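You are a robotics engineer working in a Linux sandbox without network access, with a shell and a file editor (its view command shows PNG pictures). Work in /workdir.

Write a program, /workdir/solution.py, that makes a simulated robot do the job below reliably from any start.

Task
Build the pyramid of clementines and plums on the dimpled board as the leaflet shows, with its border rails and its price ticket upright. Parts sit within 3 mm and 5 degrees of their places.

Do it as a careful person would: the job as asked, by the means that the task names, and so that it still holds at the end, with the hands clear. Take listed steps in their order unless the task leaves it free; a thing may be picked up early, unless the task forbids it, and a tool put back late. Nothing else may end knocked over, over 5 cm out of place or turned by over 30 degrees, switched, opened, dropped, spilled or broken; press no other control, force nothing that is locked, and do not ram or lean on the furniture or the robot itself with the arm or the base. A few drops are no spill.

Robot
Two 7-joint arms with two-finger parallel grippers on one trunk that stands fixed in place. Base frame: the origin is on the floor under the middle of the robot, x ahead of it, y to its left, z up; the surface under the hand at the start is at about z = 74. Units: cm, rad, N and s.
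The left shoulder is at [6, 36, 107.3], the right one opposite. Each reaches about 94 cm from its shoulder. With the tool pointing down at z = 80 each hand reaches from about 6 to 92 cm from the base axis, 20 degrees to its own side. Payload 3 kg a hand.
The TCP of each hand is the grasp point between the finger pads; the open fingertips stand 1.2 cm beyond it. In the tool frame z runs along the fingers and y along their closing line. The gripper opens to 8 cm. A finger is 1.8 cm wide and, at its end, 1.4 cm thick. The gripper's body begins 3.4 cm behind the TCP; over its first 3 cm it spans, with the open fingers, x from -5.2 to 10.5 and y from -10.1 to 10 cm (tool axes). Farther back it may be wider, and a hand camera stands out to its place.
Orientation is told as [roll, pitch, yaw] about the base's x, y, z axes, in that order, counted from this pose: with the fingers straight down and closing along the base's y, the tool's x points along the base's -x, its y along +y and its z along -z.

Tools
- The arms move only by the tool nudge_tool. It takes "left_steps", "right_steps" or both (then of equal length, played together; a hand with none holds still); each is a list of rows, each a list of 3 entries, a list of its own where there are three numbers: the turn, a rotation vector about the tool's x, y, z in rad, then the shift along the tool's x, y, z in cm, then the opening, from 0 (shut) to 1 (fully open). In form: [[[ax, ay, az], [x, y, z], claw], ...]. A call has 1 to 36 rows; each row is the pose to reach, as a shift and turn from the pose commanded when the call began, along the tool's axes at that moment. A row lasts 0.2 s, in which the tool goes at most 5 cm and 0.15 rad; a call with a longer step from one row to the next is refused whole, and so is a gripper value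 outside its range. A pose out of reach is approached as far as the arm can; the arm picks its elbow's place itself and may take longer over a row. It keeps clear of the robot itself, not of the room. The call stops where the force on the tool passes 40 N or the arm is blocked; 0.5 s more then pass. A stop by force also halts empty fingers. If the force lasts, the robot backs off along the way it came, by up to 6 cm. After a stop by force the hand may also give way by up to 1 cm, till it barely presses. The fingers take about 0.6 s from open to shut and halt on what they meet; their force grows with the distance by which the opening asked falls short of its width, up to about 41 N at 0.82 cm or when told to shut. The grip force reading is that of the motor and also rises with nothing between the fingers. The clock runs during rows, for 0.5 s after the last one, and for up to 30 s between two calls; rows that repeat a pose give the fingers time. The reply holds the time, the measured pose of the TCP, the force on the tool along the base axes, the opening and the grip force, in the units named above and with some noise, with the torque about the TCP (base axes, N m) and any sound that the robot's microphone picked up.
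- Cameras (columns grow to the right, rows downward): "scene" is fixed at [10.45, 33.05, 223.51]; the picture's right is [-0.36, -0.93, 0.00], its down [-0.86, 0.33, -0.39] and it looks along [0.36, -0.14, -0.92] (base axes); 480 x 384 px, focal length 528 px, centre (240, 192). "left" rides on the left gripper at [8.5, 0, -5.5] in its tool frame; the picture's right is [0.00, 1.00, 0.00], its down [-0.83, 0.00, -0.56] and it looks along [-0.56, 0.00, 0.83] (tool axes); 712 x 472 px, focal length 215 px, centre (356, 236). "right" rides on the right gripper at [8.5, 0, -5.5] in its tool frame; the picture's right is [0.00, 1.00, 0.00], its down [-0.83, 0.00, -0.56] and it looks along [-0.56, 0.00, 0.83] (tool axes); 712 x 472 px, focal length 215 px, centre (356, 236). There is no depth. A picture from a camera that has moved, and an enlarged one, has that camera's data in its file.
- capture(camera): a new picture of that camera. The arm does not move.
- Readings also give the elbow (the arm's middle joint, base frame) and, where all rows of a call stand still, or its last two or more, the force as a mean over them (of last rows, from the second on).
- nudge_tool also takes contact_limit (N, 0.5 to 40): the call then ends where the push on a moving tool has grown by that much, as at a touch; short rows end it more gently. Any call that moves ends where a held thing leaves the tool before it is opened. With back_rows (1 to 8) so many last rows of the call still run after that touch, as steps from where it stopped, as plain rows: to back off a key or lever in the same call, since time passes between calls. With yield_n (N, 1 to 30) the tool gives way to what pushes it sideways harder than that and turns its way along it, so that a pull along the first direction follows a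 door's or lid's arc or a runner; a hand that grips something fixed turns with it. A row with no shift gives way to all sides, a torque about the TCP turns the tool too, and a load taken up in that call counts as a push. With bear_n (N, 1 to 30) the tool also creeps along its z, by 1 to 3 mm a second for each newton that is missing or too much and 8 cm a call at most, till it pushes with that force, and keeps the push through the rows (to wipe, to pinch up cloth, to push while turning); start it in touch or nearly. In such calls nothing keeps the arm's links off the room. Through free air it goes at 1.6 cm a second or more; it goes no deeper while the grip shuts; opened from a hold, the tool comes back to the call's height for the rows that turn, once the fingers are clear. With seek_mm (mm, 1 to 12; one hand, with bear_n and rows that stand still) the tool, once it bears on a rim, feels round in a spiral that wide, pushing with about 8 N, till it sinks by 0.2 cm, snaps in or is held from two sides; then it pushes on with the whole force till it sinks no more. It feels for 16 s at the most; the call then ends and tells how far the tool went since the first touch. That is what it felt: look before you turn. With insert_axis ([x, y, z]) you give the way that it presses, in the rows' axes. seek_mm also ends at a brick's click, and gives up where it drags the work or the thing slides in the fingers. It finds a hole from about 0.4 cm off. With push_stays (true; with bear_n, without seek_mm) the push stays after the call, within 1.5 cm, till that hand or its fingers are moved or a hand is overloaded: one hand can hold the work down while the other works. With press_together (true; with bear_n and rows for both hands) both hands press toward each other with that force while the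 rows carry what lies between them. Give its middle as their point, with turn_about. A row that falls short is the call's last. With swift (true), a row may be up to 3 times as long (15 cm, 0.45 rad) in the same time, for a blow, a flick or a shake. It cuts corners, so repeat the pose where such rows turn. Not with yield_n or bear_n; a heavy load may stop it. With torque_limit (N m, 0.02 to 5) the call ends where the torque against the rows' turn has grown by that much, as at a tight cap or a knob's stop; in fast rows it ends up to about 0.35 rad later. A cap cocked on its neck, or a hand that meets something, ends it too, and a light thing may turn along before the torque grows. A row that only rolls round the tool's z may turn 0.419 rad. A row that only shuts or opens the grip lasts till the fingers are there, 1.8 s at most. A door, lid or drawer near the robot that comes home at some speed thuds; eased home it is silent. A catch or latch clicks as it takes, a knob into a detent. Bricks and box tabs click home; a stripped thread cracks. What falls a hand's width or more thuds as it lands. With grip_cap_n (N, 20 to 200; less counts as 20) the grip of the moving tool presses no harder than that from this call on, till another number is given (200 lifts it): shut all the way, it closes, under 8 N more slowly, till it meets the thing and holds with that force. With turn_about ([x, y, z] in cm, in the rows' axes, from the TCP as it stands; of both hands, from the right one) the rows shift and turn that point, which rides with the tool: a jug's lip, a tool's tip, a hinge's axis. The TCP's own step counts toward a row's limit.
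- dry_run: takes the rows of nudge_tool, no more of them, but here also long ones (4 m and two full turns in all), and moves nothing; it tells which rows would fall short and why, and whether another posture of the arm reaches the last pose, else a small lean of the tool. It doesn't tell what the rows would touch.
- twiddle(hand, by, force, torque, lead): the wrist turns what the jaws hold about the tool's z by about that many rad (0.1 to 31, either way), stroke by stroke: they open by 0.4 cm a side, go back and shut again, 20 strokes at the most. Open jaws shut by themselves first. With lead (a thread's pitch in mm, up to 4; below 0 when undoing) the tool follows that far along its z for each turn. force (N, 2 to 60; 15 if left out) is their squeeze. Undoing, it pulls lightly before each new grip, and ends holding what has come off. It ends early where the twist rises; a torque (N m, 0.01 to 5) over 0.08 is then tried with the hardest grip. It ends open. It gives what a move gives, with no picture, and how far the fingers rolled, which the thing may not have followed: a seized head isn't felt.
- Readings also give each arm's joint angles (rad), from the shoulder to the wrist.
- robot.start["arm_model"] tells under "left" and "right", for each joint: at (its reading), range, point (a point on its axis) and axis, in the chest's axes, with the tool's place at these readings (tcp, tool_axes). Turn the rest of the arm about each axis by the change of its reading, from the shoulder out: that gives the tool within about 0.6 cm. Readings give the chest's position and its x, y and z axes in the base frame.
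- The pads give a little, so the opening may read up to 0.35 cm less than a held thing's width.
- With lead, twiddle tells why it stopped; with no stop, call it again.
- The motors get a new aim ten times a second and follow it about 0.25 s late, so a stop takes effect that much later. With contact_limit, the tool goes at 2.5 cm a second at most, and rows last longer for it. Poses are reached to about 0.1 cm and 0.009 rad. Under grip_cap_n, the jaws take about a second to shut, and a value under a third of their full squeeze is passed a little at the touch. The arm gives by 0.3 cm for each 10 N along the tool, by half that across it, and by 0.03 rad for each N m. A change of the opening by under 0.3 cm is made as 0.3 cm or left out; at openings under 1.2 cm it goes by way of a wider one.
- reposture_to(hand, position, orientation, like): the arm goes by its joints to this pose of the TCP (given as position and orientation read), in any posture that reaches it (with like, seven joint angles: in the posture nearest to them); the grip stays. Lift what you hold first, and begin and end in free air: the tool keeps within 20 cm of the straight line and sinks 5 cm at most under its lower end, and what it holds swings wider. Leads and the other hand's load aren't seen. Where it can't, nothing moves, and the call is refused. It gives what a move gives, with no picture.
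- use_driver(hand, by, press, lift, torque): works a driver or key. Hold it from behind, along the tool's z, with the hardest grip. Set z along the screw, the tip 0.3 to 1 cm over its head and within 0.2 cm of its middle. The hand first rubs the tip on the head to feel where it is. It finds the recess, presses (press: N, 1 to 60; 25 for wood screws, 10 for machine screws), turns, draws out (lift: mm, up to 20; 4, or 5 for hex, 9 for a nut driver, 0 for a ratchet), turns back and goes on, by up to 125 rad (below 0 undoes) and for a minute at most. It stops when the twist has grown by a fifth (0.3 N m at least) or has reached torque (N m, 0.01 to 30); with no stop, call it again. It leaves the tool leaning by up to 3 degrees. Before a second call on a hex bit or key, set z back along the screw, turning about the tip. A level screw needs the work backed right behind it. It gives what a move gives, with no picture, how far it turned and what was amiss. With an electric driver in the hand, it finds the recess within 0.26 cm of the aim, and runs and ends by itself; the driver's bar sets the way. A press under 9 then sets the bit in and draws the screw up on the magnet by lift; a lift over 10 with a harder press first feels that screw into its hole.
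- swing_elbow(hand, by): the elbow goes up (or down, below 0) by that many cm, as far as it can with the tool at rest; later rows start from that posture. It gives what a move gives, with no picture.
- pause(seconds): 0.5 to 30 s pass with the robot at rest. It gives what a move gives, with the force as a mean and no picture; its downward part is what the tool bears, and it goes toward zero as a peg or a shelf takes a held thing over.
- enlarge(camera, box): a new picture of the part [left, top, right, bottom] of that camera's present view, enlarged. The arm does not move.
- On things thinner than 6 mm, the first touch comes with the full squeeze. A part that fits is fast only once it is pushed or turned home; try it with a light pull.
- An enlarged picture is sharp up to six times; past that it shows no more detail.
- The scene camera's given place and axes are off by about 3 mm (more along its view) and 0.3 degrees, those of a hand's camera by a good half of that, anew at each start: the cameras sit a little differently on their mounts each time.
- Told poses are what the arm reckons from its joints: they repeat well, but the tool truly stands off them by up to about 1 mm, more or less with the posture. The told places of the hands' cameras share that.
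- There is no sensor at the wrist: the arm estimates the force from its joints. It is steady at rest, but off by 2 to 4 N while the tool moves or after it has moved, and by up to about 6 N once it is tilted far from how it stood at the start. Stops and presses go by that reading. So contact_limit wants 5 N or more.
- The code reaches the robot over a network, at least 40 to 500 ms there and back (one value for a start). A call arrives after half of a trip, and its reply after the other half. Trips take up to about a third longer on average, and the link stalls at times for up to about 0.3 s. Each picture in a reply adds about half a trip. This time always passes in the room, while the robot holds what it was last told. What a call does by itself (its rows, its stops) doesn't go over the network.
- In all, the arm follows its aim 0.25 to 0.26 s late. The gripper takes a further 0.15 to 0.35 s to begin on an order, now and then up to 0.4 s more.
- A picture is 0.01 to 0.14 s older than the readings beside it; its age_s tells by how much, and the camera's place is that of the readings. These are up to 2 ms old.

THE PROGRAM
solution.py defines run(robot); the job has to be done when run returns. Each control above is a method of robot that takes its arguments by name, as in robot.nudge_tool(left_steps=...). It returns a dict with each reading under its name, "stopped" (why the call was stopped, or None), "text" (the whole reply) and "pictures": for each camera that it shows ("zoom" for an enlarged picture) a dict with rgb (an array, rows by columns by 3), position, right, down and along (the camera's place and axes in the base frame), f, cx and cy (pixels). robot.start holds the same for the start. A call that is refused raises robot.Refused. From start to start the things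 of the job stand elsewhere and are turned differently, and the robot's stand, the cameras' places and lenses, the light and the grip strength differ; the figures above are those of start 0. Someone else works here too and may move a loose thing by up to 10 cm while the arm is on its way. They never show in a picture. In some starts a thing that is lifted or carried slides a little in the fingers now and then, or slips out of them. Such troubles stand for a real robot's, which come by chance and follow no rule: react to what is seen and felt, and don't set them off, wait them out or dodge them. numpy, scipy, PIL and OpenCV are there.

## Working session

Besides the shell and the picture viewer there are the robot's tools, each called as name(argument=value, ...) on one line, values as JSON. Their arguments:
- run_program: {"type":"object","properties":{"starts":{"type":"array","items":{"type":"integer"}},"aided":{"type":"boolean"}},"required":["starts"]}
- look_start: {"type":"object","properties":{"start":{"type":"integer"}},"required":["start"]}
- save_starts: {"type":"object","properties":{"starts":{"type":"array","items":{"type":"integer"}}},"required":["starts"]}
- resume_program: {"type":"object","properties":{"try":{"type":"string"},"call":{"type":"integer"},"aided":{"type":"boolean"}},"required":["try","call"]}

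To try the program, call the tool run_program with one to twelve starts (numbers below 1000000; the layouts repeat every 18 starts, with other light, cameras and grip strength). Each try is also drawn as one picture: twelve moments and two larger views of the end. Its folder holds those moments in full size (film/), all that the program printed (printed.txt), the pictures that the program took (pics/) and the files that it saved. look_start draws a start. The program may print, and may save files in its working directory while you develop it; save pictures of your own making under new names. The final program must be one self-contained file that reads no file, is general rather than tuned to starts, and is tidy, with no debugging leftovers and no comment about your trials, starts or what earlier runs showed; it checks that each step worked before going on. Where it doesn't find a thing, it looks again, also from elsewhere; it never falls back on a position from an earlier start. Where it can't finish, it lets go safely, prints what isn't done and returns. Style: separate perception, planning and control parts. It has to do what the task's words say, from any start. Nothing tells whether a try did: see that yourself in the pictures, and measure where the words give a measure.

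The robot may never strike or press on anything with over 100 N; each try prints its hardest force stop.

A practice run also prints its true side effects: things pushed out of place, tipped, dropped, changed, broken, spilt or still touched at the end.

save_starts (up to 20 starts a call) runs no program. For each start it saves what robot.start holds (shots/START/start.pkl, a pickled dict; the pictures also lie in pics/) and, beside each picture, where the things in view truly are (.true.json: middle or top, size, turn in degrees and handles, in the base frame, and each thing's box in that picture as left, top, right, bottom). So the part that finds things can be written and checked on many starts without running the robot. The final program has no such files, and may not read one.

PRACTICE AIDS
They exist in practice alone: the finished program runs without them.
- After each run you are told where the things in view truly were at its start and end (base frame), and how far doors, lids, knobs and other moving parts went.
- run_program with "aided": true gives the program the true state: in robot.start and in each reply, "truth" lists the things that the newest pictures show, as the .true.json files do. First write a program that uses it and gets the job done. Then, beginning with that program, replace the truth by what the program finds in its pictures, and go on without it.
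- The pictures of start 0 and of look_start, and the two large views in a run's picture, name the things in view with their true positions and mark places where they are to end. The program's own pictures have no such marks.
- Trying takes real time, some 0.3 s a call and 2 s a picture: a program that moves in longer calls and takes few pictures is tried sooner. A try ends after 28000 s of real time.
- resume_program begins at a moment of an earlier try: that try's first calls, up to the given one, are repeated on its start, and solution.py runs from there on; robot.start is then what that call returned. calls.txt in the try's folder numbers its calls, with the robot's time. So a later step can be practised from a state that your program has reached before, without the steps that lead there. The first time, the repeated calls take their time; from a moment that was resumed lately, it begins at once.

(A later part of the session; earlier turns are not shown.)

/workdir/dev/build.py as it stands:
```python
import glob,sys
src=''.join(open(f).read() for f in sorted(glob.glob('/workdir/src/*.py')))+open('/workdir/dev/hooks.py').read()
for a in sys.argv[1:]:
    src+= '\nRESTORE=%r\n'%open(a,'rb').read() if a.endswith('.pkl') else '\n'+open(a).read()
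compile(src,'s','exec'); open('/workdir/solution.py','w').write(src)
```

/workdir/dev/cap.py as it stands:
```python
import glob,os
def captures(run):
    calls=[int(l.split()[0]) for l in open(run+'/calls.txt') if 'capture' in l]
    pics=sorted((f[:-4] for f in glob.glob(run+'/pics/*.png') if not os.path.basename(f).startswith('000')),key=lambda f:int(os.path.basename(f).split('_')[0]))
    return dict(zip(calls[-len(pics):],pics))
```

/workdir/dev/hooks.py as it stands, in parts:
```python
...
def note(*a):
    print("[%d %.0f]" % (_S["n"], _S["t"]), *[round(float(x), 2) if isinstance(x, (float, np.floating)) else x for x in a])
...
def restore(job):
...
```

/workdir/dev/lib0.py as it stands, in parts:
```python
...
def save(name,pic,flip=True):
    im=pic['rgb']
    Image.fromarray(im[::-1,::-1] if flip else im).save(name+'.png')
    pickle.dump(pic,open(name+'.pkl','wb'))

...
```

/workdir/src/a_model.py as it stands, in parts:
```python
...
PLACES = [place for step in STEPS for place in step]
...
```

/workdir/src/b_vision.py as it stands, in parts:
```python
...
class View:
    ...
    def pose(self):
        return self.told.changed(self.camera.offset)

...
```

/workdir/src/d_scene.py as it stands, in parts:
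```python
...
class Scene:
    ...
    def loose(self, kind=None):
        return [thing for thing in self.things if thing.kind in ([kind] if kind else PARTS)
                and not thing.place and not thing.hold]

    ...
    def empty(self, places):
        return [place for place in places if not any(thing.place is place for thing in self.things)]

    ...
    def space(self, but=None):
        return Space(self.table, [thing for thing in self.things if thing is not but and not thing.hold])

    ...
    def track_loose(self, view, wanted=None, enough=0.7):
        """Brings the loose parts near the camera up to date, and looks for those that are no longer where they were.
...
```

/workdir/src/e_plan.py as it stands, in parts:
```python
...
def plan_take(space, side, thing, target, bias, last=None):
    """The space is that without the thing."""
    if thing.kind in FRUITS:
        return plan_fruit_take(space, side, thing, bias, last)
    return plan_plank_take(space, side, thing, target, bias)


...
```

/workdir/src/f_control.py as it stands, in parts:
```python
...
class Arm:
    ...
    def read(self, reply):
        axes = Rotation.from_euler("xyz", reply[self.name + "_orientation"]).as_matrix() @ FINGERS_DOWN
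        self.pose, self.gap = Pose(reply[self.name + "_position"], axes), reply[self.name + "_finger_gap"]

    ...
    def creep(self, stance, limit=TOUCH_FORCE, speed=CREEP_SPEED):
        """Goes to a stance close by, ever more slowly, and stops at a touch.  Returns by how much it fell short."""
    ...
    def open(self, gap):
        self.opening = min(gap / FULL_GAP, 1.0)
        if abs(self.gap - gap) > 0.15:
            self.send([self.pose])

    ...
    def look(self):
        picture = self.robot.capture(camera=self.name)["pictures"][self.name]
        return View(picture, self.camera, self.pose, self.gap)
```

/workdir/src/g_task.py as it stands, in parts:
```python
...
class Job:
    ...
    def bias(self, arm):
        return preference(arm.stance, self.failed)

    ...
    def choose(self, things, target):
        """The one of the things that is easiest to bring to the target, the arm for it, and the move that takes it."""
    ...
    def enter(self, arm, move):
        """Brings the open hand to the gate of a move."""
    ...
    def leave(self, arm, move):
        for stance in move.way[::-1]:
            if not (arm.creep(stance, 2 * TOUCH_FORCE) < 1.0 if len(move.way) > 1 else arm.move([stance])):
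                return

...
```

run_program(starts=[0,3,5,9,12,17])

```text
start 0: the program ran to its end; ended at 779 s after 368 calls; force stops 0; side effects: py plum10 broken; py plum11 broken; py plum12 broken; picture: runs/015_start0/film.png
truly, at the start (base frame, cm): dimpled display board middle [62.3, 8.2, 76.7], turned -93.0 degrees; green border rail middle [51.6, -25.6, 75.4], turned -84.0 degrees; green border rail middle [57.9, -22.1, 75.4], turned -88.0 degrees; white border rail middle [62.3, -21.3, 75.4], turned -89.0 degrees; white border rail middle [66.4, -21.7, 75.4], turned -90.0 degrees; clementine middle [57.0, 46.3, 77.1], turned -161.0 degrees; clementine middle [57.0, 39.5, 77.1], turned -160.0 degrees; clementine middle [48.3, 40.0, 76.4], turned 46.0 degrees; clementine middle [48.5, 27.6, 76.4], turned -134.0 degrees; clementine middle [63.7, 46.2, 77.1], turned -71.0 degrees; clementine middle [48.9, 48.1, 76.4], turned 1.0 degrees; clementine middle [63.7, 32.6, 77.1], turned 57.0 degrees; clementine middle [63.8, 25.8, 77.1], turned -74.0 degrees; clementine middle [71.9, 56.8, 76.4], turned -7.0 degrees; clementine middle [89.5, 33.2, 76.4], turned 53.0 degrees; plum middle [85.9, -21.3, 76.4], turned -134.0 degrees
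truly, at the end (base frame, cm): dimpled display board middle [59.9, 8.1, 76.7], turned -93.0 degrees; green border rail middle [51.8, 8.6, 77.6], turned -93.0 degrees; green border rail middle [70.5, 7.7, 77.6], turned -93.0 degrees; white border rail middle [61.6, 17.4, 77.6], turned -3.0 degrees; white border rail middle [60.8, -1.3, 77.6], turned -3.0 degrees; clementine middle [55.8, 14.0, 78.3], turned -164.0 degrees; clementine middle [66.8, 7.8, 78.3], turned -102.0 degrees; clementine middle [55.3, 2.7, 78.3], turned 29.0 degrees; clementine middle [60.9, 2.4, 78.3], turned 162.0 degrees; clementine middle [61.2, 8.2, 78.3], turned -76.0 degrees; clementine middle [66.6, 2.3, 78.3], turned -9.0 degrees; clementine middle [61.4, 13.7, 78.3], turned 52.0 degrees; clementine middle [55.5, 8.3, 78.3], turned -47.0 degrees; clementine middle [67.2, 13.5, 78.4], turned -12.0 degrees; clementine middle [61.1, 8.2, 84.0], turned 34.0 degrees; plum middle [64.2, 10.8, 81.2], turned -142.0 degrees
[354 743] lost ticket [48.29  8.53 76.37]
The pyramid is built.
SUMMARY 368 calls 779 s

start 3: the program ran to its end; ended at 1393 s after 857 calls; force stops 0; side effects: none; picture: runs/015_start3/film.png
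truly, at the start (base frame, cm): dimpled display board middle [62.0, 5.3, 76.7], turned 87.0 degrees; green border rail middle [52.1, -20.8, 75.4], turned -96.0 degrees; green border rail middle [57.6, -20.6, 75.4], turned -91.0 degrees; white border rail middle [61.7, -22.4, 75.4], turned -90.0 degrees; white border rail middle [67.0, -21.1, 75.4], turned -92.0 degrees; clementine middle [57.0, 46.2, 77.1], turned -161.0 degrees; clementine middle [47.9, 27.7, 76.4], turned -81.0 degrees; clementine middle [57.0, 32.6, 77.1], turned 95.0 degrees; clementine middle [57.0, 25.8, 77.1], turned 13.0 degrees; clementine middle [61.6, 57.1, 76.4], turned 157.0 degrees; clementine middle [51.0, 56.2, 76.4], turned 89.0 degrees; clementine middle [63.7, 32.6, 77.1], turned 57.0 degrees; clementine middle [86.9, 41.2, 76.4], turned 160.0 degrees; clementine middle [48.7, 45.8, 76.4], turned 0.0 degrees; clementine middle [70.6, 39.4, 77.1], turned -90.0 degrees; plum middle [85.3, -38.0, 76.4], turned -163.0 degrees
truly, at the end (base frame, cm): dimpled display board middle [59.9, 7.0, 76.7], turned 86.0 degrees; green border rail middle [50.8, 7.5, 77.6], turned -94.0 degrees; green border rail middle [68.0, 6.5, 77.6], turned -94.0 degrees; white border rail middle [62.0, -21.7, 75.4], turned 91.0 degrees; white border rail middle [67.5, -21.7, 75.4], turned 84.0 degrees; clementine middle [57.0, 46.2, 77.1], turned -161.0 degrees; clementine middle [47.9, 27.7, 76.4], turned -81.0 degrees; clementine middle [57.0, 32.6, 77.1], turned 95.0 degrees; clementine middle [57.0, 25.8, 77.1], turned 13.0 degrees; clementine middle [61.6, 57.1, 76.4], turned 157.0 degrees; clementine middle [51.0, 56.2, 76.4], turned 89.0 degrees; clementine middle [63.7, 32.6, 77.1], turned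 57.0 degrees; clementine middle [86.9, 41.2, 76.4], turned 160.0 degrees; clementine middle [48.7, 45.8, 76.4], turned 0.0 degrees; clementine middle [70.6, 39.4, 77.1], turned -90.0 degrees; plum middle [85.3, -38.0, 76.4], turned -163.0 degrees
Not finished: the white rail could not be put in its place.  Still to be placed: white rail, white r
SUMMARY 857 calls 1393 s

start 5: the program ran to its end; ended at 878 s after 382 calls; force stops 0; side effects: none; picture: runs/015_start5/film.png
truly, at the start (base frame, cm): dimpled display board middle [69.5, -8.2, 76.7], turned -91.0 degrees; green border rail middle [54.5, -33.6, 75.4], turned -86.0 degrees; green border rail middle [67.7, -32.9, 75.4], turned 96.0 degrees; white border rail middle [53.3, -10.1, 75.4], turned -92.0 degrees; white border rail middle [72.4, -33.0, 75.4], turned -90.0 degrees; clementine middle [60.4, 48.7, 76.4], turned -157.0 degrees; clementine middle [83.6, 43.9, 76.4], turned -67.0 degrees; clementine middle [62.6, 21.3, 77.1], turned 92.0 degrees; clementine middle [54.3, 33.6, 76.4], turned 7.0 degrees; clementine middle [70.6, 45.5, 76.4], turned 172.0 degrees; clementine middle [69.6, 27.8, 77.1], turned 46.0 degrees; clementine middle [69.2, 21.0, 77.1], turned 54.0 degrees; clementine middle [54.0, 16.9, 76.4], turned 121.0 degrees; clementine middle [76.7, 34.3, 77.1], turned -75.0 degrees; clementine middle [92.8, 32.9, 76.4], turned 143.0 degrees; plum middle [79.1, -25.5, 77.1], turned 146.0 degrees
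truly, at the end (base frame, cm): dimpled display board middle [65.5, -8.2, 76.7], turned -91.0 degrees; green border rail middle [57.4, -8.2, 77.6], turned -91.0 degrees; green border rail middle [76.2, -8.4, 77.6], turned 89.0 degrees; white border rail middle [66.9, 1.1, 77.6], turned -1.0 degrees; white border rail middle [66.7, -17.6, 77.6], turned -1.0 degrees; clementine middle [72.5, -2.6, 78.3], turned -168.0 degrees; clementine middle [72.4, -13.9, 78.3], turned 20.0 degrees; clementine middle [66.9, -2.7, 78.3], turned 90.0 degrees; clementine middle [61.1, -13.8, 78.4], turned -24.0 degrees; clementine middle [66.8, -8.3, 78.3], turned 163.0 degrees; clementine middle [66.6, -13.8, 78.3], turned 24.0 degrees; clementine middle [61.2, -8.2, 78.3], turned 122.0 degrees; clementine middle [61.3, -2.4, 78.3], turned -82.0 degrees; clementine middle [66.7, -8.2, 84.1], turned 153.0 degrees; plum middle [63.9, -11.0, 81.3], turned 142.0 degrees; plum middle [69.6, -11.1, 81.3], turned 47.0 degrees
[367 839] lost ticket [54.06 -8.01 76.36]
The pyramid is built.
SUMMARY 382 calls 878 s

start 9: the program ran to its end; ended at 683 s after 332 calls; force stops 0; side effects: none; picture: runs/015_start9/film.png
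truly, at the start (base frame, cm): dimpled display board middle [53.6, 8.0, 76.7], turned -94.0 degrees; green border rail middle [41.2, -20.3, 75.4], turned -80.0 degrees; green border rail middle [47.9, -19.8, 75.4], turned -90.0 degrees; white border rail middle [52.9, -16.9, 75.4], turned -93.0 degrees; white border rail middle [57.4, -18.0, 75.4], turned -90.0 degrees; clementine middle [47.4, 49.1, 77.1], turned -157.0 degrees; clementine middle [78.9, 52.9, 76.4], turned 58.0 degrees; clementine middle [48.2, 35.5, 77.1], turned 98.0 degrees; clementine middle [48.5, 28.6, 77.1], turned 16.0 degrees; clementine middle [54.1, 49.4, 77.1], turned -67.0 degrees; clementine middle [60.8, 62.6, 76.4], turned 112.0 degrees; clementine middle [54.9, 35.8, 77.1], turned 60.0 degrees; clementine middle [39.0, 25.9, 76.4], turned 10.0 degrees; clementine middle [43.2, 59.5, 76.4], turned -75.0 degrees; clementine middle [39.2, 43.4, 76.4], turned 35.0 degrees; plum middle [65.3, -9.9, 77.1], turned 145.0 degrees
truly, at the end (base frame, cm): dimpled display board middle [50.1, 7.7, 76.7], turned -94.0 degrees; green border rail middle [42.0, 8.3, 77.6], turned -94.0 degrees; green border rail middle [60.7, 6.9, 77.6], turned -94.0 degrees; white border rail middle [50.7, -1.7, 77.6], turned -4.0 degrees; white border rail middle [52.1, 17.0, 77.6], turned -4.0 degrees; clementine middle [46.1, 13.8, 78.3], turned -70.0 degrees; clementine middle [56.6, 1.6, 78.3], turned 108.0 degrees; clementine middle [51.8, 13.3, 78.3], turned 65.0 degrees; clementine middle [50.9, 2.1, 78.4], turned -21.0 degrees; clementine middle [51.4, 7.7, 78.3], turned -74.0 degrees; clementine middle [51.3, 7.8, 84.2], turned 44.0 degrees; clementine middle [57.0, 7.2, 78.3], turned 116.0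 degrees; clementine middle [45.7, 8.1, 78.3], turned 7.0 degrees; clementine middle [57.4, 13.0, 78.3], turned -79.0 degrees; clementine middle [45.3, 2.5, 78.3], turned -2.0 degrees; plum middle [48.4, 5.1, 81.3], turned -176.0 degrees
Not finished: no ticket can be taken.  Still to be placed: ticket.
SUMMARY 332 calls 683 s

start 12: the program ran to its end; ended at 786 s after 359 calls; force stops 0; side effects: none; picture: runs/015_start12/film.png
truly, at the start (base frame, cm): dimpled display board middle [51.6, 10.5, 76.7], turned -92.0 degrees; green border rail middle [39.0, -14.9, 75.4], turned -100.0 degrees; green border rail middle [47.0, -16.2, 75.4], turned -91.0 degrees; white border rail middle [52.0, -17.0, 75.4], turned -86.0 degrees; white border rail middle [57.8, -38.0, 75.4], turned -96.0 degrees; clementine middle [62.1, 63.2, 76.4], turned -109.0 degrees; clementine middle [43.1, 57.1, 76.4], turned -80.0 degrees; clementine middle [77.2, 46.8, 76.4], turned -151.0 degrees; clementine middle [40.7, 32.6, 76.4], turned -83.0 degrees; clementine middle [51.7, 61.7, 76.4], turned -68.0 degrees; clementine middle [39.4, 42.2, 76.4], turned 101.0 degrees; clementine middle [54.3, 36.9, 77.1], turned 56.0 degrees; clementine middle [54.3, 30.1, 77.1], turned -74.0 degrees; clementine middle [77.5, 57.1, 76.4], turned -159.0 degrees; clementine middle [61.2, 43.7, 77.1], turned -90.0 degrees; plum middle [58.7, -12.3, 76.4], turned 11.0 degrees
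truly, at the end (base frame, cm): dimpled display board middle [50.1, 10.5, 76.7], turned -93.0 degrees; green border rail middle [42.0, 10.8, 77.6], turned -93.0 degrees; green border rail middle [60.8, 10.0, 77.6], turned -93.0 degrees; white border rail middle [51.1, 1.1, 77.6], turned -3.0 degrees; white border rail middle [51.8, 19.8, 77.6], turned 178.0 degrees; clementine middle [51.4, 10.5, 84.3], turned -173.0 degrees; clementine middle [46.0, 16.3, 78.3], turned -82.0 degrees; clementine middle [51.5, 10.4, 78.3], turned 172.0 degrees; clementine middle [51.3, 4.8, 78.3], turned -174.0 degrees; clementine middle [57.3, 15.9, 78.3], turned -73.0 degrees; clementine middle [45.6, 5.0, 78.3], turned 72.0 degrees; clementine middle [51.7, 16.1, 78.3], turned 52.0 degrees; clementine middle [45.9, 10.6, 78.3], turned -107.0 degrees; clementine middle [56.8, 4.6, 78.3], turned -111.0 degrees; clementine middle [57.0, 10.1, 78.3], turned -31.0 degrees; plum middle [48.5, 7.7, 81.4], turned 14.0 degrees
The pyramid is built.
SUMMARY 359 calls 785 s

start 17: the program ran to its end; ended at 841 s after 372 calls; force stops 0; side effects: none; picture: runs/015_start17/film.png
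truly, at the start (base frame, cm): dimpled display board middle [39.1, 0.8, 76.7], turned -178.0 degrees; green border rail middle [29.5, -30.9, 75.4], turned -88.0 degrees; green border rail middle [36.5, -28.5, 75.4], turned -88.0 degrees; white border rail middle [41.8, -34.6, 75.4], turned 94.0 degrees; white border rail middle [47.9, -32.4, 75.4], turned -91.0 degrees; clementine middle [38.0, 39.7, 77.1], turned -159.0 degrees; clementine middle [38.3, 32.9, 77.1], turned -158.0 degrees; clementine middle [33.8, 53.6, 76.4], turned 19.0 degrees; clementine middle [27.6, 24.1, 76.4], turned 57.0 degrees; clementine middle [44.8, 39.9, 77.1], turned -69.0 degrees; clementine middle [47.8, 47.5, 76.4], turned 0.0 degrees; clementine middle [28.5, 35.0, 76.4], turned -118.0 degrees; clementine middle [66.5, 28.7, 76.4], turned 92.0 degrees; clementine middle [66.3, 44.2, 76.4], turned -115.0 degrees; clementine middle [51.9, 33.4, 77.1], turned -88.0 degrees; plum middle [55.1, -20.9, 77.1], turned 143.0 degrees
truly, at the end (base frame, cm): dimpled display board middle [39.1, 0.7, 76.7], turned -178.0 degrees; green border rail middle [38.8, 8.8, 77.6], turned -178.0 degrees; green border rail middle [39.6, -10.0, 77.6], turned -178.0 degrees; white border rail middle [29.8, -1.0, 77.6], turned -88.0 degrees; white border rail middle [48.6, -0.3, 77.6], turned -88.0 degrees; clementine middle [33.3, 4.8, 78.3], turned 76.0 degrees; clementine middle [33.6, -0.9, 78.3], turned -126.0 degrees; clementine middle [44.5, 5.3, 78.3], turned 18.0 degrees; clementine middle [39.0, 5.0, 78.3], turned 26.0 degrees; clementine middle [44.9, -0.4, 78.3], turned -38.0 degrees; clementine middle [33.8, -6.4, 78.3], turned 0.0 degrees; clementine middle [39.3, -0.6, 84.3],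 turned -107.0 degrees; clementine middle [45.0, -6.0, 78.3], turned 26.0 degrees; clementine middle [39.2, -0.6, 78.3], turned -143.0 degrees; clementine middle [39.4, -6.1, 78.3], turned -82.0 degrees; plum middle [36.3, 2.0, 81.3], turned 150.0 degrees
[46 121] no route [ 35.99 -42.02 108.01  -0.    -0.     0.  ] [ 36.37 -26.86  80.95   1.61
[46 121] no route [ 35.99 -42.02 108.01  -0.    -0.     0.  ] [ 36.44 -28.66  80.95  -1.54
[46 121] no route [ 35.99 -42.02 108.01  -0.    -0.     0.  ] [ 36.37 -26.86  80.95   1.61
The pyramid is built.
SUMMARY 372 calls 841 s
```

```bash
cd /workdir; grep -n "" runs/015_start0/log.txt | sed -n '/placed 12/,$p' | cut -d: -f2- | cut -c1-170
```

```text
[221 446] == placed 12 setbacks 0 missing 0
[221 446]  take clementine [72.02 56.73 76.81] yaw -45 lean [0. 0.] gap 7.2 hold [0.  0.  0.5] cost 0.01
[229 466]   gripped 4.68 [ 0.04 -0.05 -0.01]
[230 467]  put [-5.6   5.6   4.35] [66.93 13.26 80.7 ] yaw -47 lean [0. 0.] gap 5.7 hold [0.  0.  0.5] cost 1.91
[238 482] == placed 13 setbacks 0 missing 0
[238 482]  take plum [ 74.17 -21.78  77.53] yaw 45 lean [0. 0.] gap 7.2 hold [0.  0.  0.5] cost 0.29
[245 504]   gripped 4.42 [-0.03 -0.06 -0.01]
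[246 506]  put [ 2.8 -2.8  7.4] [58.09  5.29 82.01] yaw 87 lean [0. 0.] gap 5.7 hold [0.  0.  0.5] cost 0.39
[248 510]   held 0.5 [-0.08  0.02  0.07] [-0. -0. -0.]
[253 517]   sits plum 0.68 0.81 0.39 0.0
[253 517] == placed 14 setbacks 0 missing 0
[253 517]  take plum [ 74.1  -28.68  77.63] yaw 90 lean [0. 0.] gap 7.2 hold [0.  0.  0.5] cost 0.01
[258 530]   gripped 4.42 [-0.08  0.01  0.03]
[259 531]  put [-2.8 -2.8  7.4] [58.52 10.95 82.  ] yaw 87 lean [0. 0.] gap 5.7 hold [0.  0.  0.5] cost 0.10
[267 545]   board 0.83 [ 0.02 -0.02 -0.  ] 0.02
[267 545]   sits plum 0.73 0.73 0.48 0.0
[267 545] == placed 15 setbacks 0 missing 0
[267 545]  take plum [ 84.66 -41.5   76.86] yaw 45 lean [8. 8.] gap 7.2 hold [0.  0.  0.5] cost 0.71
[274 563]   gripped 4.32 [-0.08 -0.05  0.08]
[276 566]  put [2.8 2.8 7.4] [63.88  5.08 82.03] yaw -2 lean [0. 0.] gap 5.7 hold [0.  0.  0.5] cost 0.40
[279 574]   board 0.77 [-0.02  0.02 -0.01] 0.01
[284 581]   board 0.72 [ 0.03 -0.02 -0.01] -0.0
[284 581]   sits plum 0.44 0.72 0.37 0.0
[284 581] == placed 16 setbacks 0 missing 0
[284 581]  take plum [ 85.23 -21.25  77.05] yaw 49 lean [15. 12.] gap 7.9 hold [-0.04 -0.39  0.56] cost 2.23
[289 593]   loose plum 0.96 True [ 0.42  0.19 -0.25]
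[292 601]   gripped 4.54 [-0.05  0.13  0.05]
[295 609]  put [-2.8  2.8  7.4] [64.08 10.64 82.71] yaw 42 lean [0. 0.] gap 5.7 hold [-0.05  0.    0.6 ] cost 0.95
[299 618]   board 0.67 [-0.02  0.01 -0.01] 0.05
[304 626]   board 0.61 [ 0.01 -0.03 -0.01] -0.05
[304 626]   sits plum 0.95 0.74 0.35 0.0
[304 626] == placed 17 setbacks 0 missing 0
[304 626]  take clementine [88.51 33.95 77.04] yaw 22 lean [12. -5.] gap 7.9 hold [-0.26 -0.97  0.7 ] cost 3.65
[313 657]  take clementine [89.48 32.03 77.12] yaw 23 lean [16. -8.] gap 7.9 hold [-0.27  1.1   0.67] cost 5.99
[318 667]  take clementine [89.5  31.98 76.94] yaw 21 lean [16. -1.] gap 7.9 hold [-0.28  1.1   0.7 ] cost 5.33
[324 680]   gripped 4.66 [ 0.05 -0.03 -0.01]
[327 690]  put [ 0.    0.   10.45] [60.9   8.02 85.25] yaw -2 lean [0. 0.] gap 5.7 hold [-0.28  0.    0.7 ] cost 0.39
[331 699]   board 0.79 [ 0.08 -0.15 -0.02] -0.33
[336 706]   board 0.76 [ 0.01 -0.01  0.  ] 0.01
[336 706]   sits clementine 1.0 0.83 0.47 0.0
[336 706] == placed 18 setbacks 0 missing 0
[336 706]  take ticket [80.37 34.52 79.3 ] yaw 74 lean [-0.  0.] gap 2.3 hold [0.  0.  4.7] cost 1.33
[340 716]   loose ticket 0.76 True [-0.01  0.04  0.  ]
[342 721]   gripped 0.32 [-0.01 -0.02  0.01]
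[343 722]  put [  0.  -12.8   2.4] [48.23  8.55 81.07] yaw -92 lean [0. 0.] gap 1.4 hold [0.  0.  4.7] cost 1.13
[348 735]   board 0.83 [0.   0.03 0.02] 0.04
[348 735]   held 1.0 [ 0.11 -0.06 -0.04] [ 0.   -0.2   0.02]
[351 740]   held 0.93 [-0.   -0.01  0.01] [ 0.11  0.04 -0.09]
[351 740]   board 0.8 [ 0.03 -0.01 -0.02] 0.04
[351 740]   seated [-0.09  0.09  0.06] 0.35
[354 743]   board 0.78 [-0.02  0.04 -0.  ] -0.03
[354 743]   sits ticket 0.77 0.53 0.07 0.81
[354 743] lost ticket [48.29  8.53 76.37]
[354 743] == placed 18 setbacks 1 missing 1
[356 748] found []
[356 748]   sits ticket 0.54 0.4 0.03 4.09
[358 750]   board 0.76 [ 0.02  0.07 -0.  ] 0.0
[358 750] found []
[358 750]   sits ticket 0.5 0.4 0.03 4.59
[360 754]   board 0.76 [-0.03 -0.08  0.01] -0.05
[360 754]   sits clementine 0.84 0.88 0.4 0.0
[360 754]   sits white rail 1.0 0.87 0.1 0.72
[360 754]   sits white rail 1.0 0.69 0.11 0.08
[360 754] found []
[360 754]   sits ticket 1.0 0.9 0.07 0.62
[365 769]   board 0.73 [-0.01  0.01 -0.  ] -0.07
[365 769]   board 0.77 [-0.13  0.15  0.01] 0.42
[365 769]   sits clementine 0.87 0.89 0.49 0.0
[365 769]   sits plum 0.98 0.83 0.27 0.0
[365 769]   sits white rail 0.97 0.88 0.23 0.62
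[365 769]   sits ticket 0.51 0.88 0.05 0.43
The pyramid is built.
```

```bash
cd /workdir && head -70 runs/015_start3/log.txt | cut -c1-170
```

```text
[15 33] calibrated [-0.    0.07 -0.23] [0.02 0.1  0.03] [60.59  5.26 74.  ]
[23 55] calibrated [-0.11 -0.05 -0.29] [ 0.03 -0.04  0.02] [60.75  5.32 74.  ]
[23 55] found [('clementine', [57.0, 32.5, 77.0]), ('clementine', [70.6, 39.3, 76.9]), ('clementine', [47.8, 27.6, 76.5])]
[23 55] survey [69.79  5.83 74.  ] [79.17  5.87 74.  ] [60.75  5.32 74.  ] 86.47 missing 0
[23 55] == placed 0 setbacks 0 missing 0
[23 55]  take green rail [ 52.3  -19.07  76.45] yaw 84 lean [-0.  0.] gap 4.0 hold [1.8  0.   2.45] cost 0.78
[26 67]   loose green rail 1.0 True [ 0.    0.04 -0.  ]
[29 73]   gripped 1.92 [-0.03  0.02 -0.04]
[30 75]  put [0.  9.4 2.2] [51.48  7.69 78.65] yaw 86 lean [-0.  0.] gap 2.7 hold [1.8  0.   2.45] cost 0.01
[33 80]   board 0.14 [-0.15 -0.18  0.01] -0.78
[33 80]   held 1.0 [ 0.   -0.06 -0.02] [ 0.01 -0.03  0.16]
[33 80]  put [0.  9.4 2.2] [55.3   9.76 78.67] yaw 86 lean [ 0. -0.] gap 2.7 hold [ 1.8  -0.06  2.47] cost 0.00
[35 82]   board 0.59 [-0.01  0.08  0.02] -0.05
[35 82]   held 1.0 [-0.    0.01 -0.  ] [-0.    0.07  0.08]
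[38 89]   held 1.0 [-0.    0.01  0.06] [-0.   -0.12 -0.12]
[38 89]   board 0.82 [ 0.01 -0.    0.02] -0.03
[38 89]   seated [-0.07  0.05  0.11] 0.1
[41 92]   board 0.72 [-0.03  0.07  0.05] 0.15
[41 92]   sits green rail 1.0 1.0 0.04 0.15
[41 92] == placed 1 setbacks 0 missing 0
[41 92] pull [-4.2  0.  -0. ]
[47 109]   board 0.68 [ 0.09  0.12 -0.02] 0.19
[49 115]   gripped 1.92 [ 0.02 -0.04  0.05]
[53 120]   board 0.72 [ 0.14  1.52 -0.06] -0.04
[53 120] == placed 1 setbacks 1 missing 0
[53 120]  take green rail [ 57.68 -20.64  76.8 ] yaw 89 lean [-0.  0.] gap 2.7 hold [0.  0.  2.8] cost 5.61
[57 134]   loose green rail 0.97 True [ 0.02 -0.01 -0.  ]
[57 134]  take green rail [ 57.64 -23.15  76.8 ] yaw 88 lean [-0. -0.] gap 2.7 hold [-2.5  0.   2.8] cost 5.10
[59 136]   loose green rail 1.0 True [-0.03  0.04 -0.  ]
[61 142]   gripped 1.92 [ 0.01 -0.   -0.04]
[62 143]  put [ 0.  -9.4  2.2] [67.96  4.7  79.01] yaw 86 lean [0. 0.] gap 2.7 hold [-2.5  0.   2.8] cost 0.45
[65 149]   board 0.83 [ 0.09 -0.15  0.03] -0.16
[65 149]   held 0.94 [-0.02 -0.04 -0.09] [0.02 0.83 0.2 ]
[65 149]  put [ 0.  -9.4  2.2] [68.06  4.73 79.1 ] yaw 86 lean [0. 1.] gap 2.7 hold [-2.48 -0.04  2.89] cost 0.23
[67 150]   held 0.95 [-0.06 -0.   -0.02] [0.02 0.03 0.11]
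[70 157]   held 1.0 [ 0.04 -0.01  0.08] [ 0.02 -0.27 -0.23]
[70 157]   seated [ 0.02 -0.03  0.07] 0.23
[73 160]   sits green rail 1.0 1.0 0.04 0.54
[73 160] == placed 2 setbacks 0 missing 0
[73 160]  take white rail [ 61.63 -20.7   76.45] yaw 90 lean [0. 0.] gap 4.0 hold [1.8  0.   2.45] cost 0.89
[76 165]   loose white rail 1.0 True [0.09 0.12 0.  ]
[79 171]   gripped 1.92 [-0.08  0.01 -0.  ]
[80 173]  put [-9.4  0.   2.2] [56.52 -1.45 78.69] yaw 176 lean [0. 0.] gap 2.7 hold [1.8  0.   2.45] cost 0.38
[83 178]   held 0.92 [-0.    0.03  0.06] [-0.   -0.58 -0.02]
[83 178]  put [-9.4  0.   2.2] [56.52 -1.46 78.61] yaw 176 lean [ 1. -0.] gap 2.7 hold [1.8  0.03 2.39] cost 0.00
[85 179]   held 0.92 [ 0.    0.01 -0.  ] [-0.   -0.1  -0.07]
[87 183]    ! right changed by as much as was asked; the commanded pose now lies [] off [ 0.06 -0.    2.46] F [0.6, 0.5, -0.4] gap 1.92
[88 183]   lowered [-0.05 -0.03  2.46]
[89 186]  put [-9.32 -0.    2.2 ] [56.51 -1.38 78.62] yaw 176 lean [ 1. -0.] gap 2.7 hold [1.8  0.03 2.39] cost 0.00
[91 188]   held 0.97 [ 0.02  0.04 -0.09] [-0.01 -3.94  0.03]
[91 188]  put [-9.32 -0.    2.2 ] [56.37 -1.36 78.58] yaw 176 lean [ 5. -0.] gap 2.7 hold [1.78 0.08 2.47] cost 0.21
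[93 189]   held 0.95 [-0.   -0.01  0.  ] [ 0.   -0.17 -0.03]
[95 192]    ! right changed by as much as was asked; the commanded pose now lies [] off [0.02 0.06 2.8 ] F [0.1, 0.6, 1.1] gap 1.92
[96 192]   lowered [-0.05 -0.04  2.86]
[97 195]  put [-9.48  0.    2.2 ] [56.31 -1.51 78.58] yaw 176 lean [ 5. -0.] gap 2.7 hold [1.78 0.07 2.47] cost 0.00
[99 196]   held 0.92 [ 0.   -0.02 -0.02] [ 0.   -0.23  0.02]
[101 200]    ! right changed by as much as was asked; the commanded pose now lies [] off [-0.02 -0.    2.72] F [-0.8, 0.6, -0.8] gap 1.92
[102 200]   lowered [-0.02  0.02  2.74]
[103 203]  put [-9.4   0.12  2.2 ] [56.23 -1.45 78.59] yaw 176 lean [ 5. -0.] gap 2.7 hold [1.78 0.05 2.49] cost 0.00
[105 204]   held 0.95 [ 0.    0.03 -0.06] [-0.   -1.54  0.02]
[105 204]  put [-9.4   0.12  2.2 ] [56.15 -1.43 78.59] yaw 176 lean [ 7. -0.] gap 2.7 hold [1.77 0.08 2.55] cost 0.00
[107 205]   held 0.94 [-0.   -0.01 -0.  ] [ 0.    0.02 -0.03]
[109 209]    ! right changed by as much as was asked; the commanded pose now lies [] off [0.02 0.02 2.77] F [-0.8, -0.1, 0.2] gap 1.92
[110 209]   lowered [0.01 0.03 2.76]
[111 212]  put [-9.4  -0.12  2.2 ] [56.41 -1.45 78.6 ] yaw 176 lean [ 7. -0.] gap 2.7 hold [1.77 0.07 2.56] cost 0.00
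[113 213]   held 0.95 [ 0.    0.   -0.02] [-0.   -0.99 -0.04]
[113 213]  put [-9.4  -0.12  2.2 ] [56.38 -1.44 78.59] yaw 176 lean [ 8. -0.] gap 2.7 hold [1.77 0.07 2.57] cost 0.00
[115 214]   held 0.94 [-0.    0.02  0.  ] [-0.   -0.02  0.02]
[117 217]    ! right changed by as much as was asked; the commanded pose now lies [] off [0.04 0.03 2.78] F [0.5, 1.4, 1.2] gap 1.92
[118 217]   lowered [0.04 0.01 2.77]
```

```bash
cd /workdir && cat > dev/show.py <<'EOF'
import sys; sys.path.insert(0,'/workdir/dev')
from cap import captures
from PIL import Image, ImageDraw
run=sys.argv[1]; C=captures('/workdir/runs/'+run)
ims=[]
for n in sys.argv[2:]:
    k=min(C,key=lambda c:abs(c-int(n))); im=Image.open(C[k]+'.png').convert('RGB').rotate(180); ImageDraw.Draw(im).text((5,5),str(k),fill=(255,255,0)); ims.append(im)
cols=min(len(ims),2); W=Image.new('RGB',(712*cols,472*((len(ims)+1)//2)))
for i,im in enumerate(ims): W.paste(im,(712*(i%2),472*(i//2)))
W.save('/tmp/a.png')
EOF
python3 dev/show.py 015_start3 33 41 53 83
```

```text
(no output)
```

View /tmp/a.png

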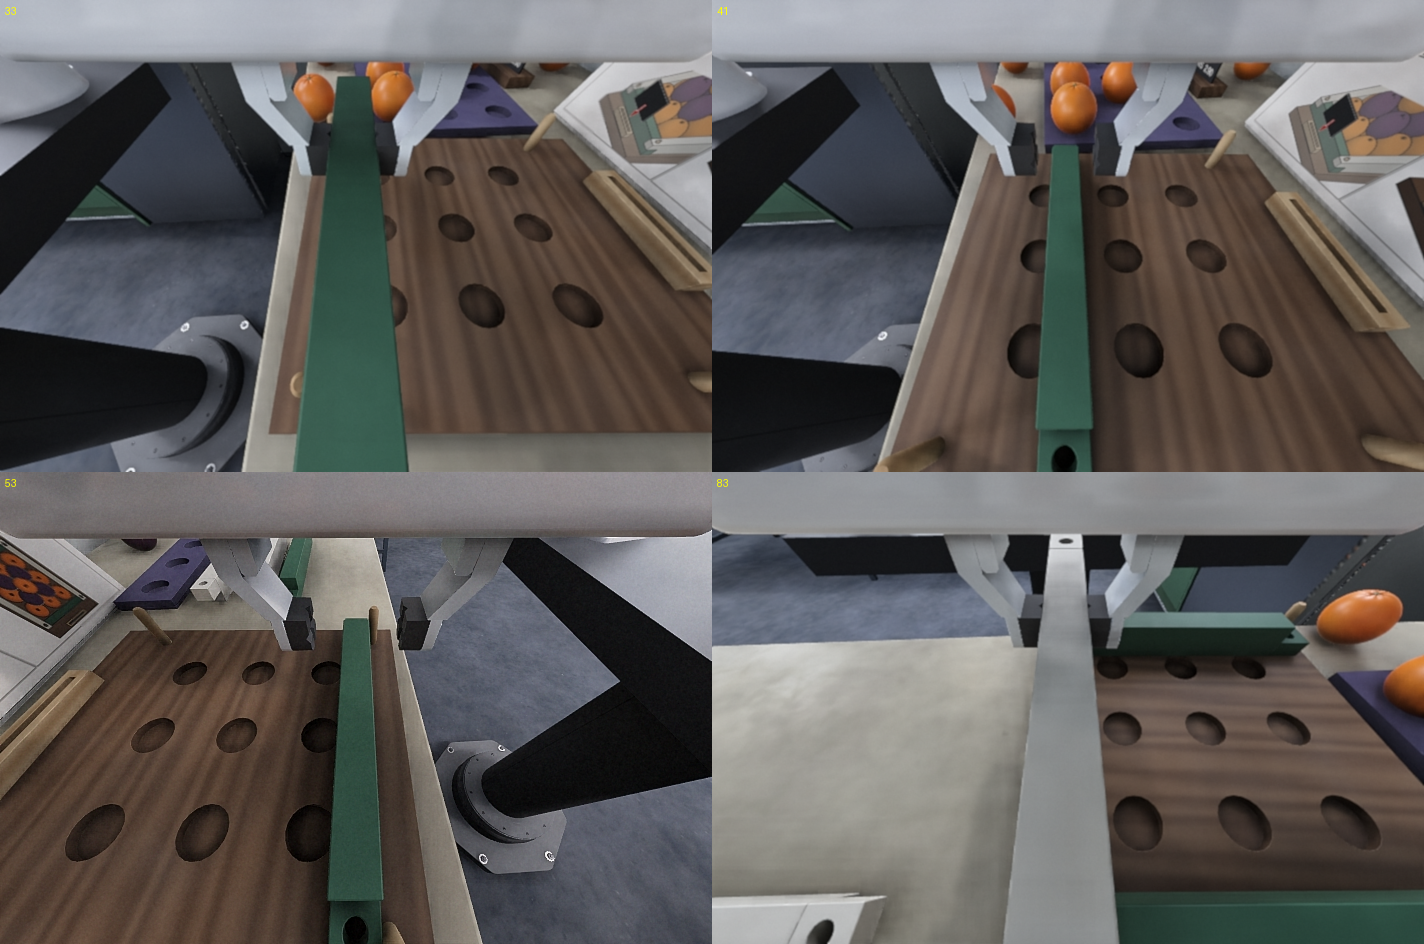

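```bash
cd /workdir && for s in 0 5 9 12 17; do echo start $s: $(awk '/take/{k=$4} /gripped/{printf "%s:%s ", substr(k,1,2), $4}' runs/015_start$s/log.txt); done; python3 dev/show.py 015_start0 242 248 304 365; sed -n '240,256p' runs/015_start0/calls.txt | tr '\n' ';'
```

```text
start 0: gr:1.92 gr:1.92 gr:1.92 wh:1.92 wh:1.92 cl:4.6 cl:4.6 cl:4.64 cl:4.62 cl:4.68 cl:4.62 cl:4.62 cl:4.64 cl:4.68 pl:4.42 pl:4.42 pl:4.32 pl:4.54 cl:4.66 ti:0.32
start 5: gr:1.92 wh:1.92 wh:1.92 gr:1.95 wh:1.95 wh:1.95 cl:4.62 cl:4.58 cl:4.63 cl:4.66 cl:4.62 cl:4.56 cl:4.63 cl:4.63 cl:4.63 pl:4.56 pl:4.54 pl:4.58 pl:4.51 cl:4.68 ti:0.34
start 9: gr:1.92 gr:1.92 gr:1.94 wh:1.92 wh:1.94 cl:4.64 cl:4.62 cl:4.64 cl:4.67 cl:4.66 cl:4.67 cl:4.66 cl:4.66 cl:4.62 pl:4.53 pl:4.54 pl:4.58 pl:4.56 cl:4.64
start 12: gr:1.95 gr:1.95 gr:1.96 wh:1.96 wh:1.96 cl:4.59 cl:4.62 cl:4.63 cl:4.66 cl:4.61 cl:4.66 cl:4.65 cl:4.63 cl:4.63 pl:4.47 pl:4.56 pl:4.61 pl:4.54 cl:4.61 ti:0.35
start 17: gr:1.92 gr:1.95 wh:1.95 wh:1.94 cl:4.65 cl:4.69 cl:4.68 cl:4.65 cl:4.67 cl:4.62 cl:4.65 cl:4.65 cl:4.69 pl:4.52 pl:4.58 pl:4.52 pl:4.59 cl:4.64 ti:0.34
240 495.0 s nudge_tool;241 496.6 s nudge_tool;242 496.6 s capture;243 497.6 s nudge_tool;244 501.2 s nudge_tool;245 503.8 s nudge_tool;246 505.6 s nudge_tool;247 510.1 s nudge_tool;248 510.1 s capture;249 511.3 s nudge_tool;250 514.7 s nudge_tool;251 515.8 s nudge_tool;252 517.2 s nudge_tool;253 517.2 s capture;254 523.0 s nudge_tool;255 524.0 s nudge_tool;256 524.1 s capture;
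```

View /tmp/a.png

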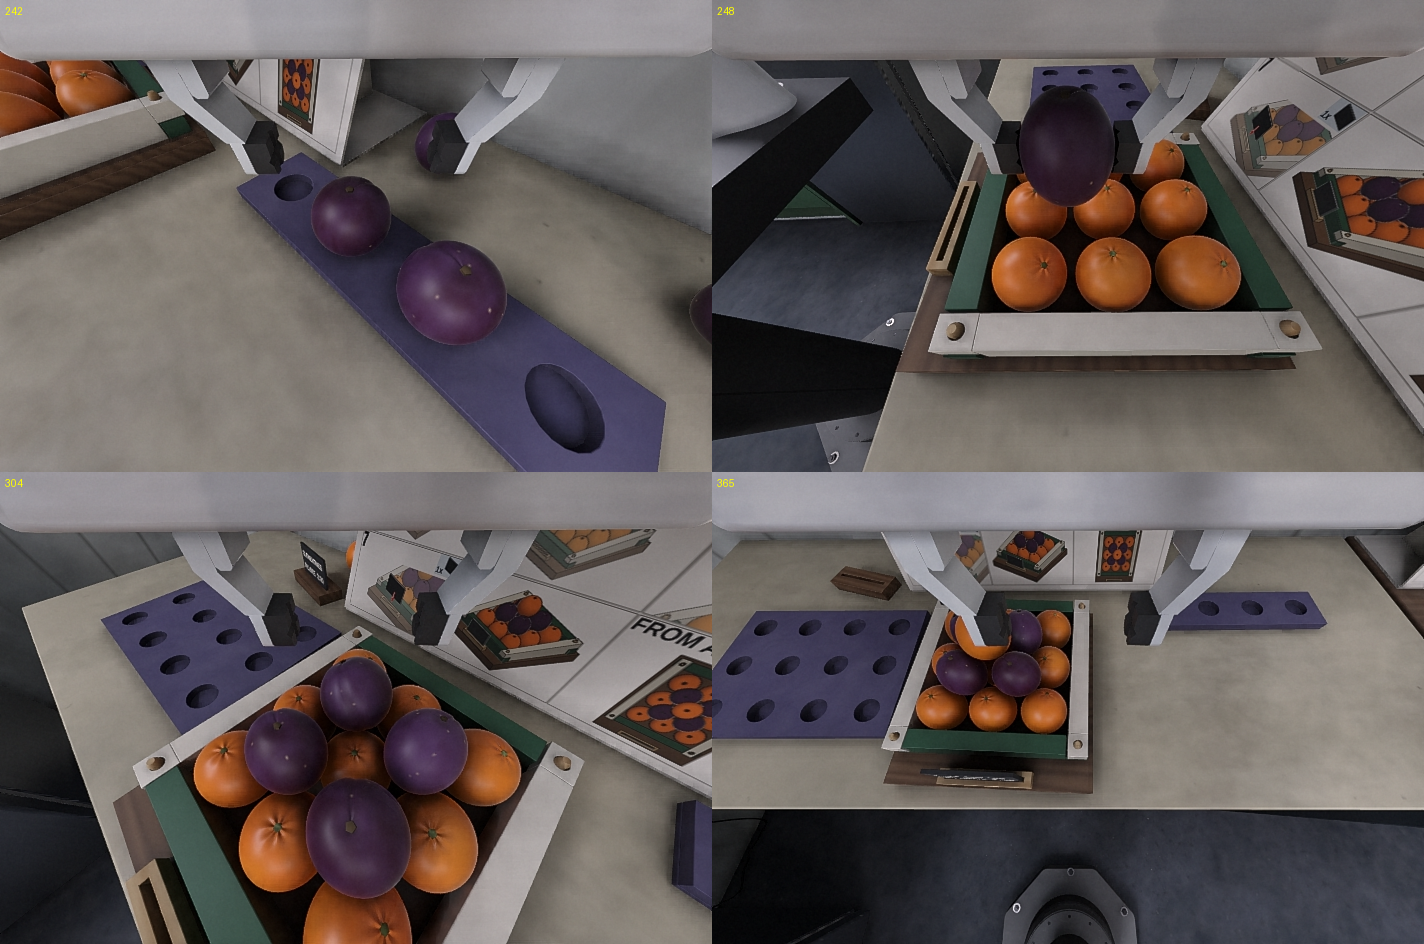

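```bash
cd /workdir && cat > dev/x3.py <<'EOF'
def _run(robot):
    job = Job(robot); restore(job); sc = job.scene
    place = sc.empty(PLACES)[0]; target = sc.board.pose @ place.pose
    def say(tag, r, arm):
        arm.read(r); note(tag, "t", r["t"], "gap", arm.gap, "force", r[arm.name + "_finger_force"], r[arm.name + "_contact_force"], r["stopped"])
    def rows(arm, o, n=2, **kw):
        arm.opening = o
        return robot.nudge_tool(**{arm.name + "_steps": [[[0, 0, 0], [0, 0, 0], o]] * n}, **kw)
    done = []
    for mode in range(3):
        thing, arm, move = job.choose([t for t in sc.loose("plum") if t not in done], target); done.append(thing)
        job.enter(arm, move); sc.track_loose(arm.look(), thing)
        move = plan_take(sc.space(thing), arm.side, thing, target, job.bias(arm), move); job.enter(arm, move); arm.creep(move.stance)
        note("MODE", mode, thing.pose.p)
        if mode == 0:
            say("shut", rows(arm, 0.0, grip_cap_n=20), arm)
        elif mode == 1:
            say("pre", rows(arm, 5.3 / 8, grip_cap_n=20), arm)
            say("shut", rows(arm, 0.0, grip_cap_n=20), arm)
        else:
            for g in (5.3, 4.95, 4.6, 4.25):
                say("to %.2f" % g, rows(arm, g / 8, grip_cap_n=20), arm)
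        for k in range(2): say(" wait", robot.pause(seconds=1.0), arm)
        arm.open(move.gap); job.leave(arm, move)
EOF
python3 dev/build.py runs/015_start0/state_238.pkl dev/x3.py
```

```text
(no output)
```

resume_program(try="015_start0", call=238)

```text
start 0: the program ran to its end; ended at 546 s after 34 calls; force stops 0; side effects: py plum10 broken; py plum11 broken; picture: runs/016_start0/film.png
truly, at the start (base frame, cm): dimpled display board middle [62.3, 8.2, 76.7], turned -93.0 degrees; green border rail middle [51.6, -25.6, 75.4], turned -84.0 degrees; green border rail middle [57.9, -22.1, 75.4], turned -88.0 degrees; white border rail middle [62.3, -21.3, 75.4], turned -89.0 degrees; white border rail middle [66.4, -21.7, 75.4], turned -90.0 degrees; clementine middle [57.0, 46.3, 77.1], turned -161.0 degrees; clementine middle [57.0, 39.5, 77.1], turned -160.0 degrees; clementine middle [48.3, 40.0, 76.4], turned 46.0 degrees; clementine middle [48.5, 27.6, 76.4], turned -134.0 degrees; clementine middle [63.7, 46.2, 77.1], turned -71.0 degrees; clementine middle [48.9, 48.1, 76.4], turned 1.0 degrees; clementine middle [63.7, 32.6, 77.1], turned 57.0 degrees; clementine middle [63.8, 25.8, 77.1], turned -74.0 degrees; clementine middle [71.9, 56.8, 76.4], turned -7.0 degrees; clementine middle [89.5, 33.2, 76.4], turned 53.0 degrees; plum middle [85.9, -21.3, 76.4], turned -134.0 degrees
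truly, at the end (base frame, cm): dimpled display board middle [59.9, 8.1, 76.7], turned -93.0 degrees; green border rail middle [51.8, 8.6, 77.6], turned -93.0 degrees; green border rail middle [70.5, 7.7, 77.6], turned -93.0 degrees; white border rail middle [61.6, 17.4, 77.6], turned -3.0 degrees; white border rail middle [60.8, -1.3, 77.6], turned -3.0 degrees; clementine middle [55.9, 13.9, 78.3], turned -163.0 degrees; clementine middle [66.8, 7.8, 78.3], turned -103.0 degrees; clementine middle [55.3, 2.7, 78.3], turned 29.0 degrees; clementine middle [60.9, 2.4, 78.3], turned 163.0 degrees; clementine middle [61.2, 8.2, 78.3], turned -76.0 degrees; clementine middle [66.5, 2.3, 78.3], turned -8.0 degrees; clementine middle [61.4, 13.7, 78.3], turned 52.0 degrees; clementine middle [55.6, 8.3, 78.3], turned -46.0 degrees; clementine middle [67.0, 13.4, 78.3], turned -12.0 degrees; clementine middle [89.5, 33.2, 76.4], turned 53.0 degrees; plum middle [85.9, -21.3, 76.4], turned -134.0 degrees

SUMMARY 272 calls 546 s
```

```bash
cd /workdir && cut -c1-200 runs/016_start0/log.txt
```

```text
[244 501] MODE 0 [ 74.1  -21.75  76.95]
[245 501] shut t 503.6 gap 4.38 force 17.6 [0.6, -0.3, -0.3] None
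[246 501]  wait t 505.1 gap 4.18 force 17.7 [0.5, -0.2, -0.3] None
[247 501]  wait t 506.7 gap 4.16 force 17.6 [0.5, -0.3, -0.4] None
[254 517] MODE 1 [ 74.2  -28.59  77.08]
[255 517] pre t 519.0 gap 5.3 force 0.0 [1.4, 0.0, -0.7] None
[256 517] shut t 520.4 gap 4.4 force 15.9 [3.2, -0.4, -1.0] None
[257 517]  wait t 521.9 gap 4.0 force 17.0 [2.8, 1.1, -0.8] None
[258 517]  wait t 523.5 gap 3.92 force 17.2 [2.8, 1.2, -0.8] None
[264 534] MODE 2 [ 84.87 -41.41  76.34]
[265 534] to 5.30 t 536.2 gap 5.36 force 0.2 [-1.2, 0.2, -0.3] None
[266 534] to 4.95 t 538.1 gap 4.92 force 0.1 [-1.3, 0.2, -0.3] None
[267 534] to 4.60 t 539.0 gap 4.66 force 2.2 [-1.2, 0.2, -0.3] None
[268 534] to 4.25 t 540.4 gap 4.4 force 10.0 [-1.3, 0.2, -0.3] None
[269 534]  wait t 541.9 gap 4.4 force 9.8 [-1.3, 0.2, -0.2] None
[270 534]  wait t 543.5 gap 4.4 force 9.9 [-1.3, 0.2, -0.2] None
```

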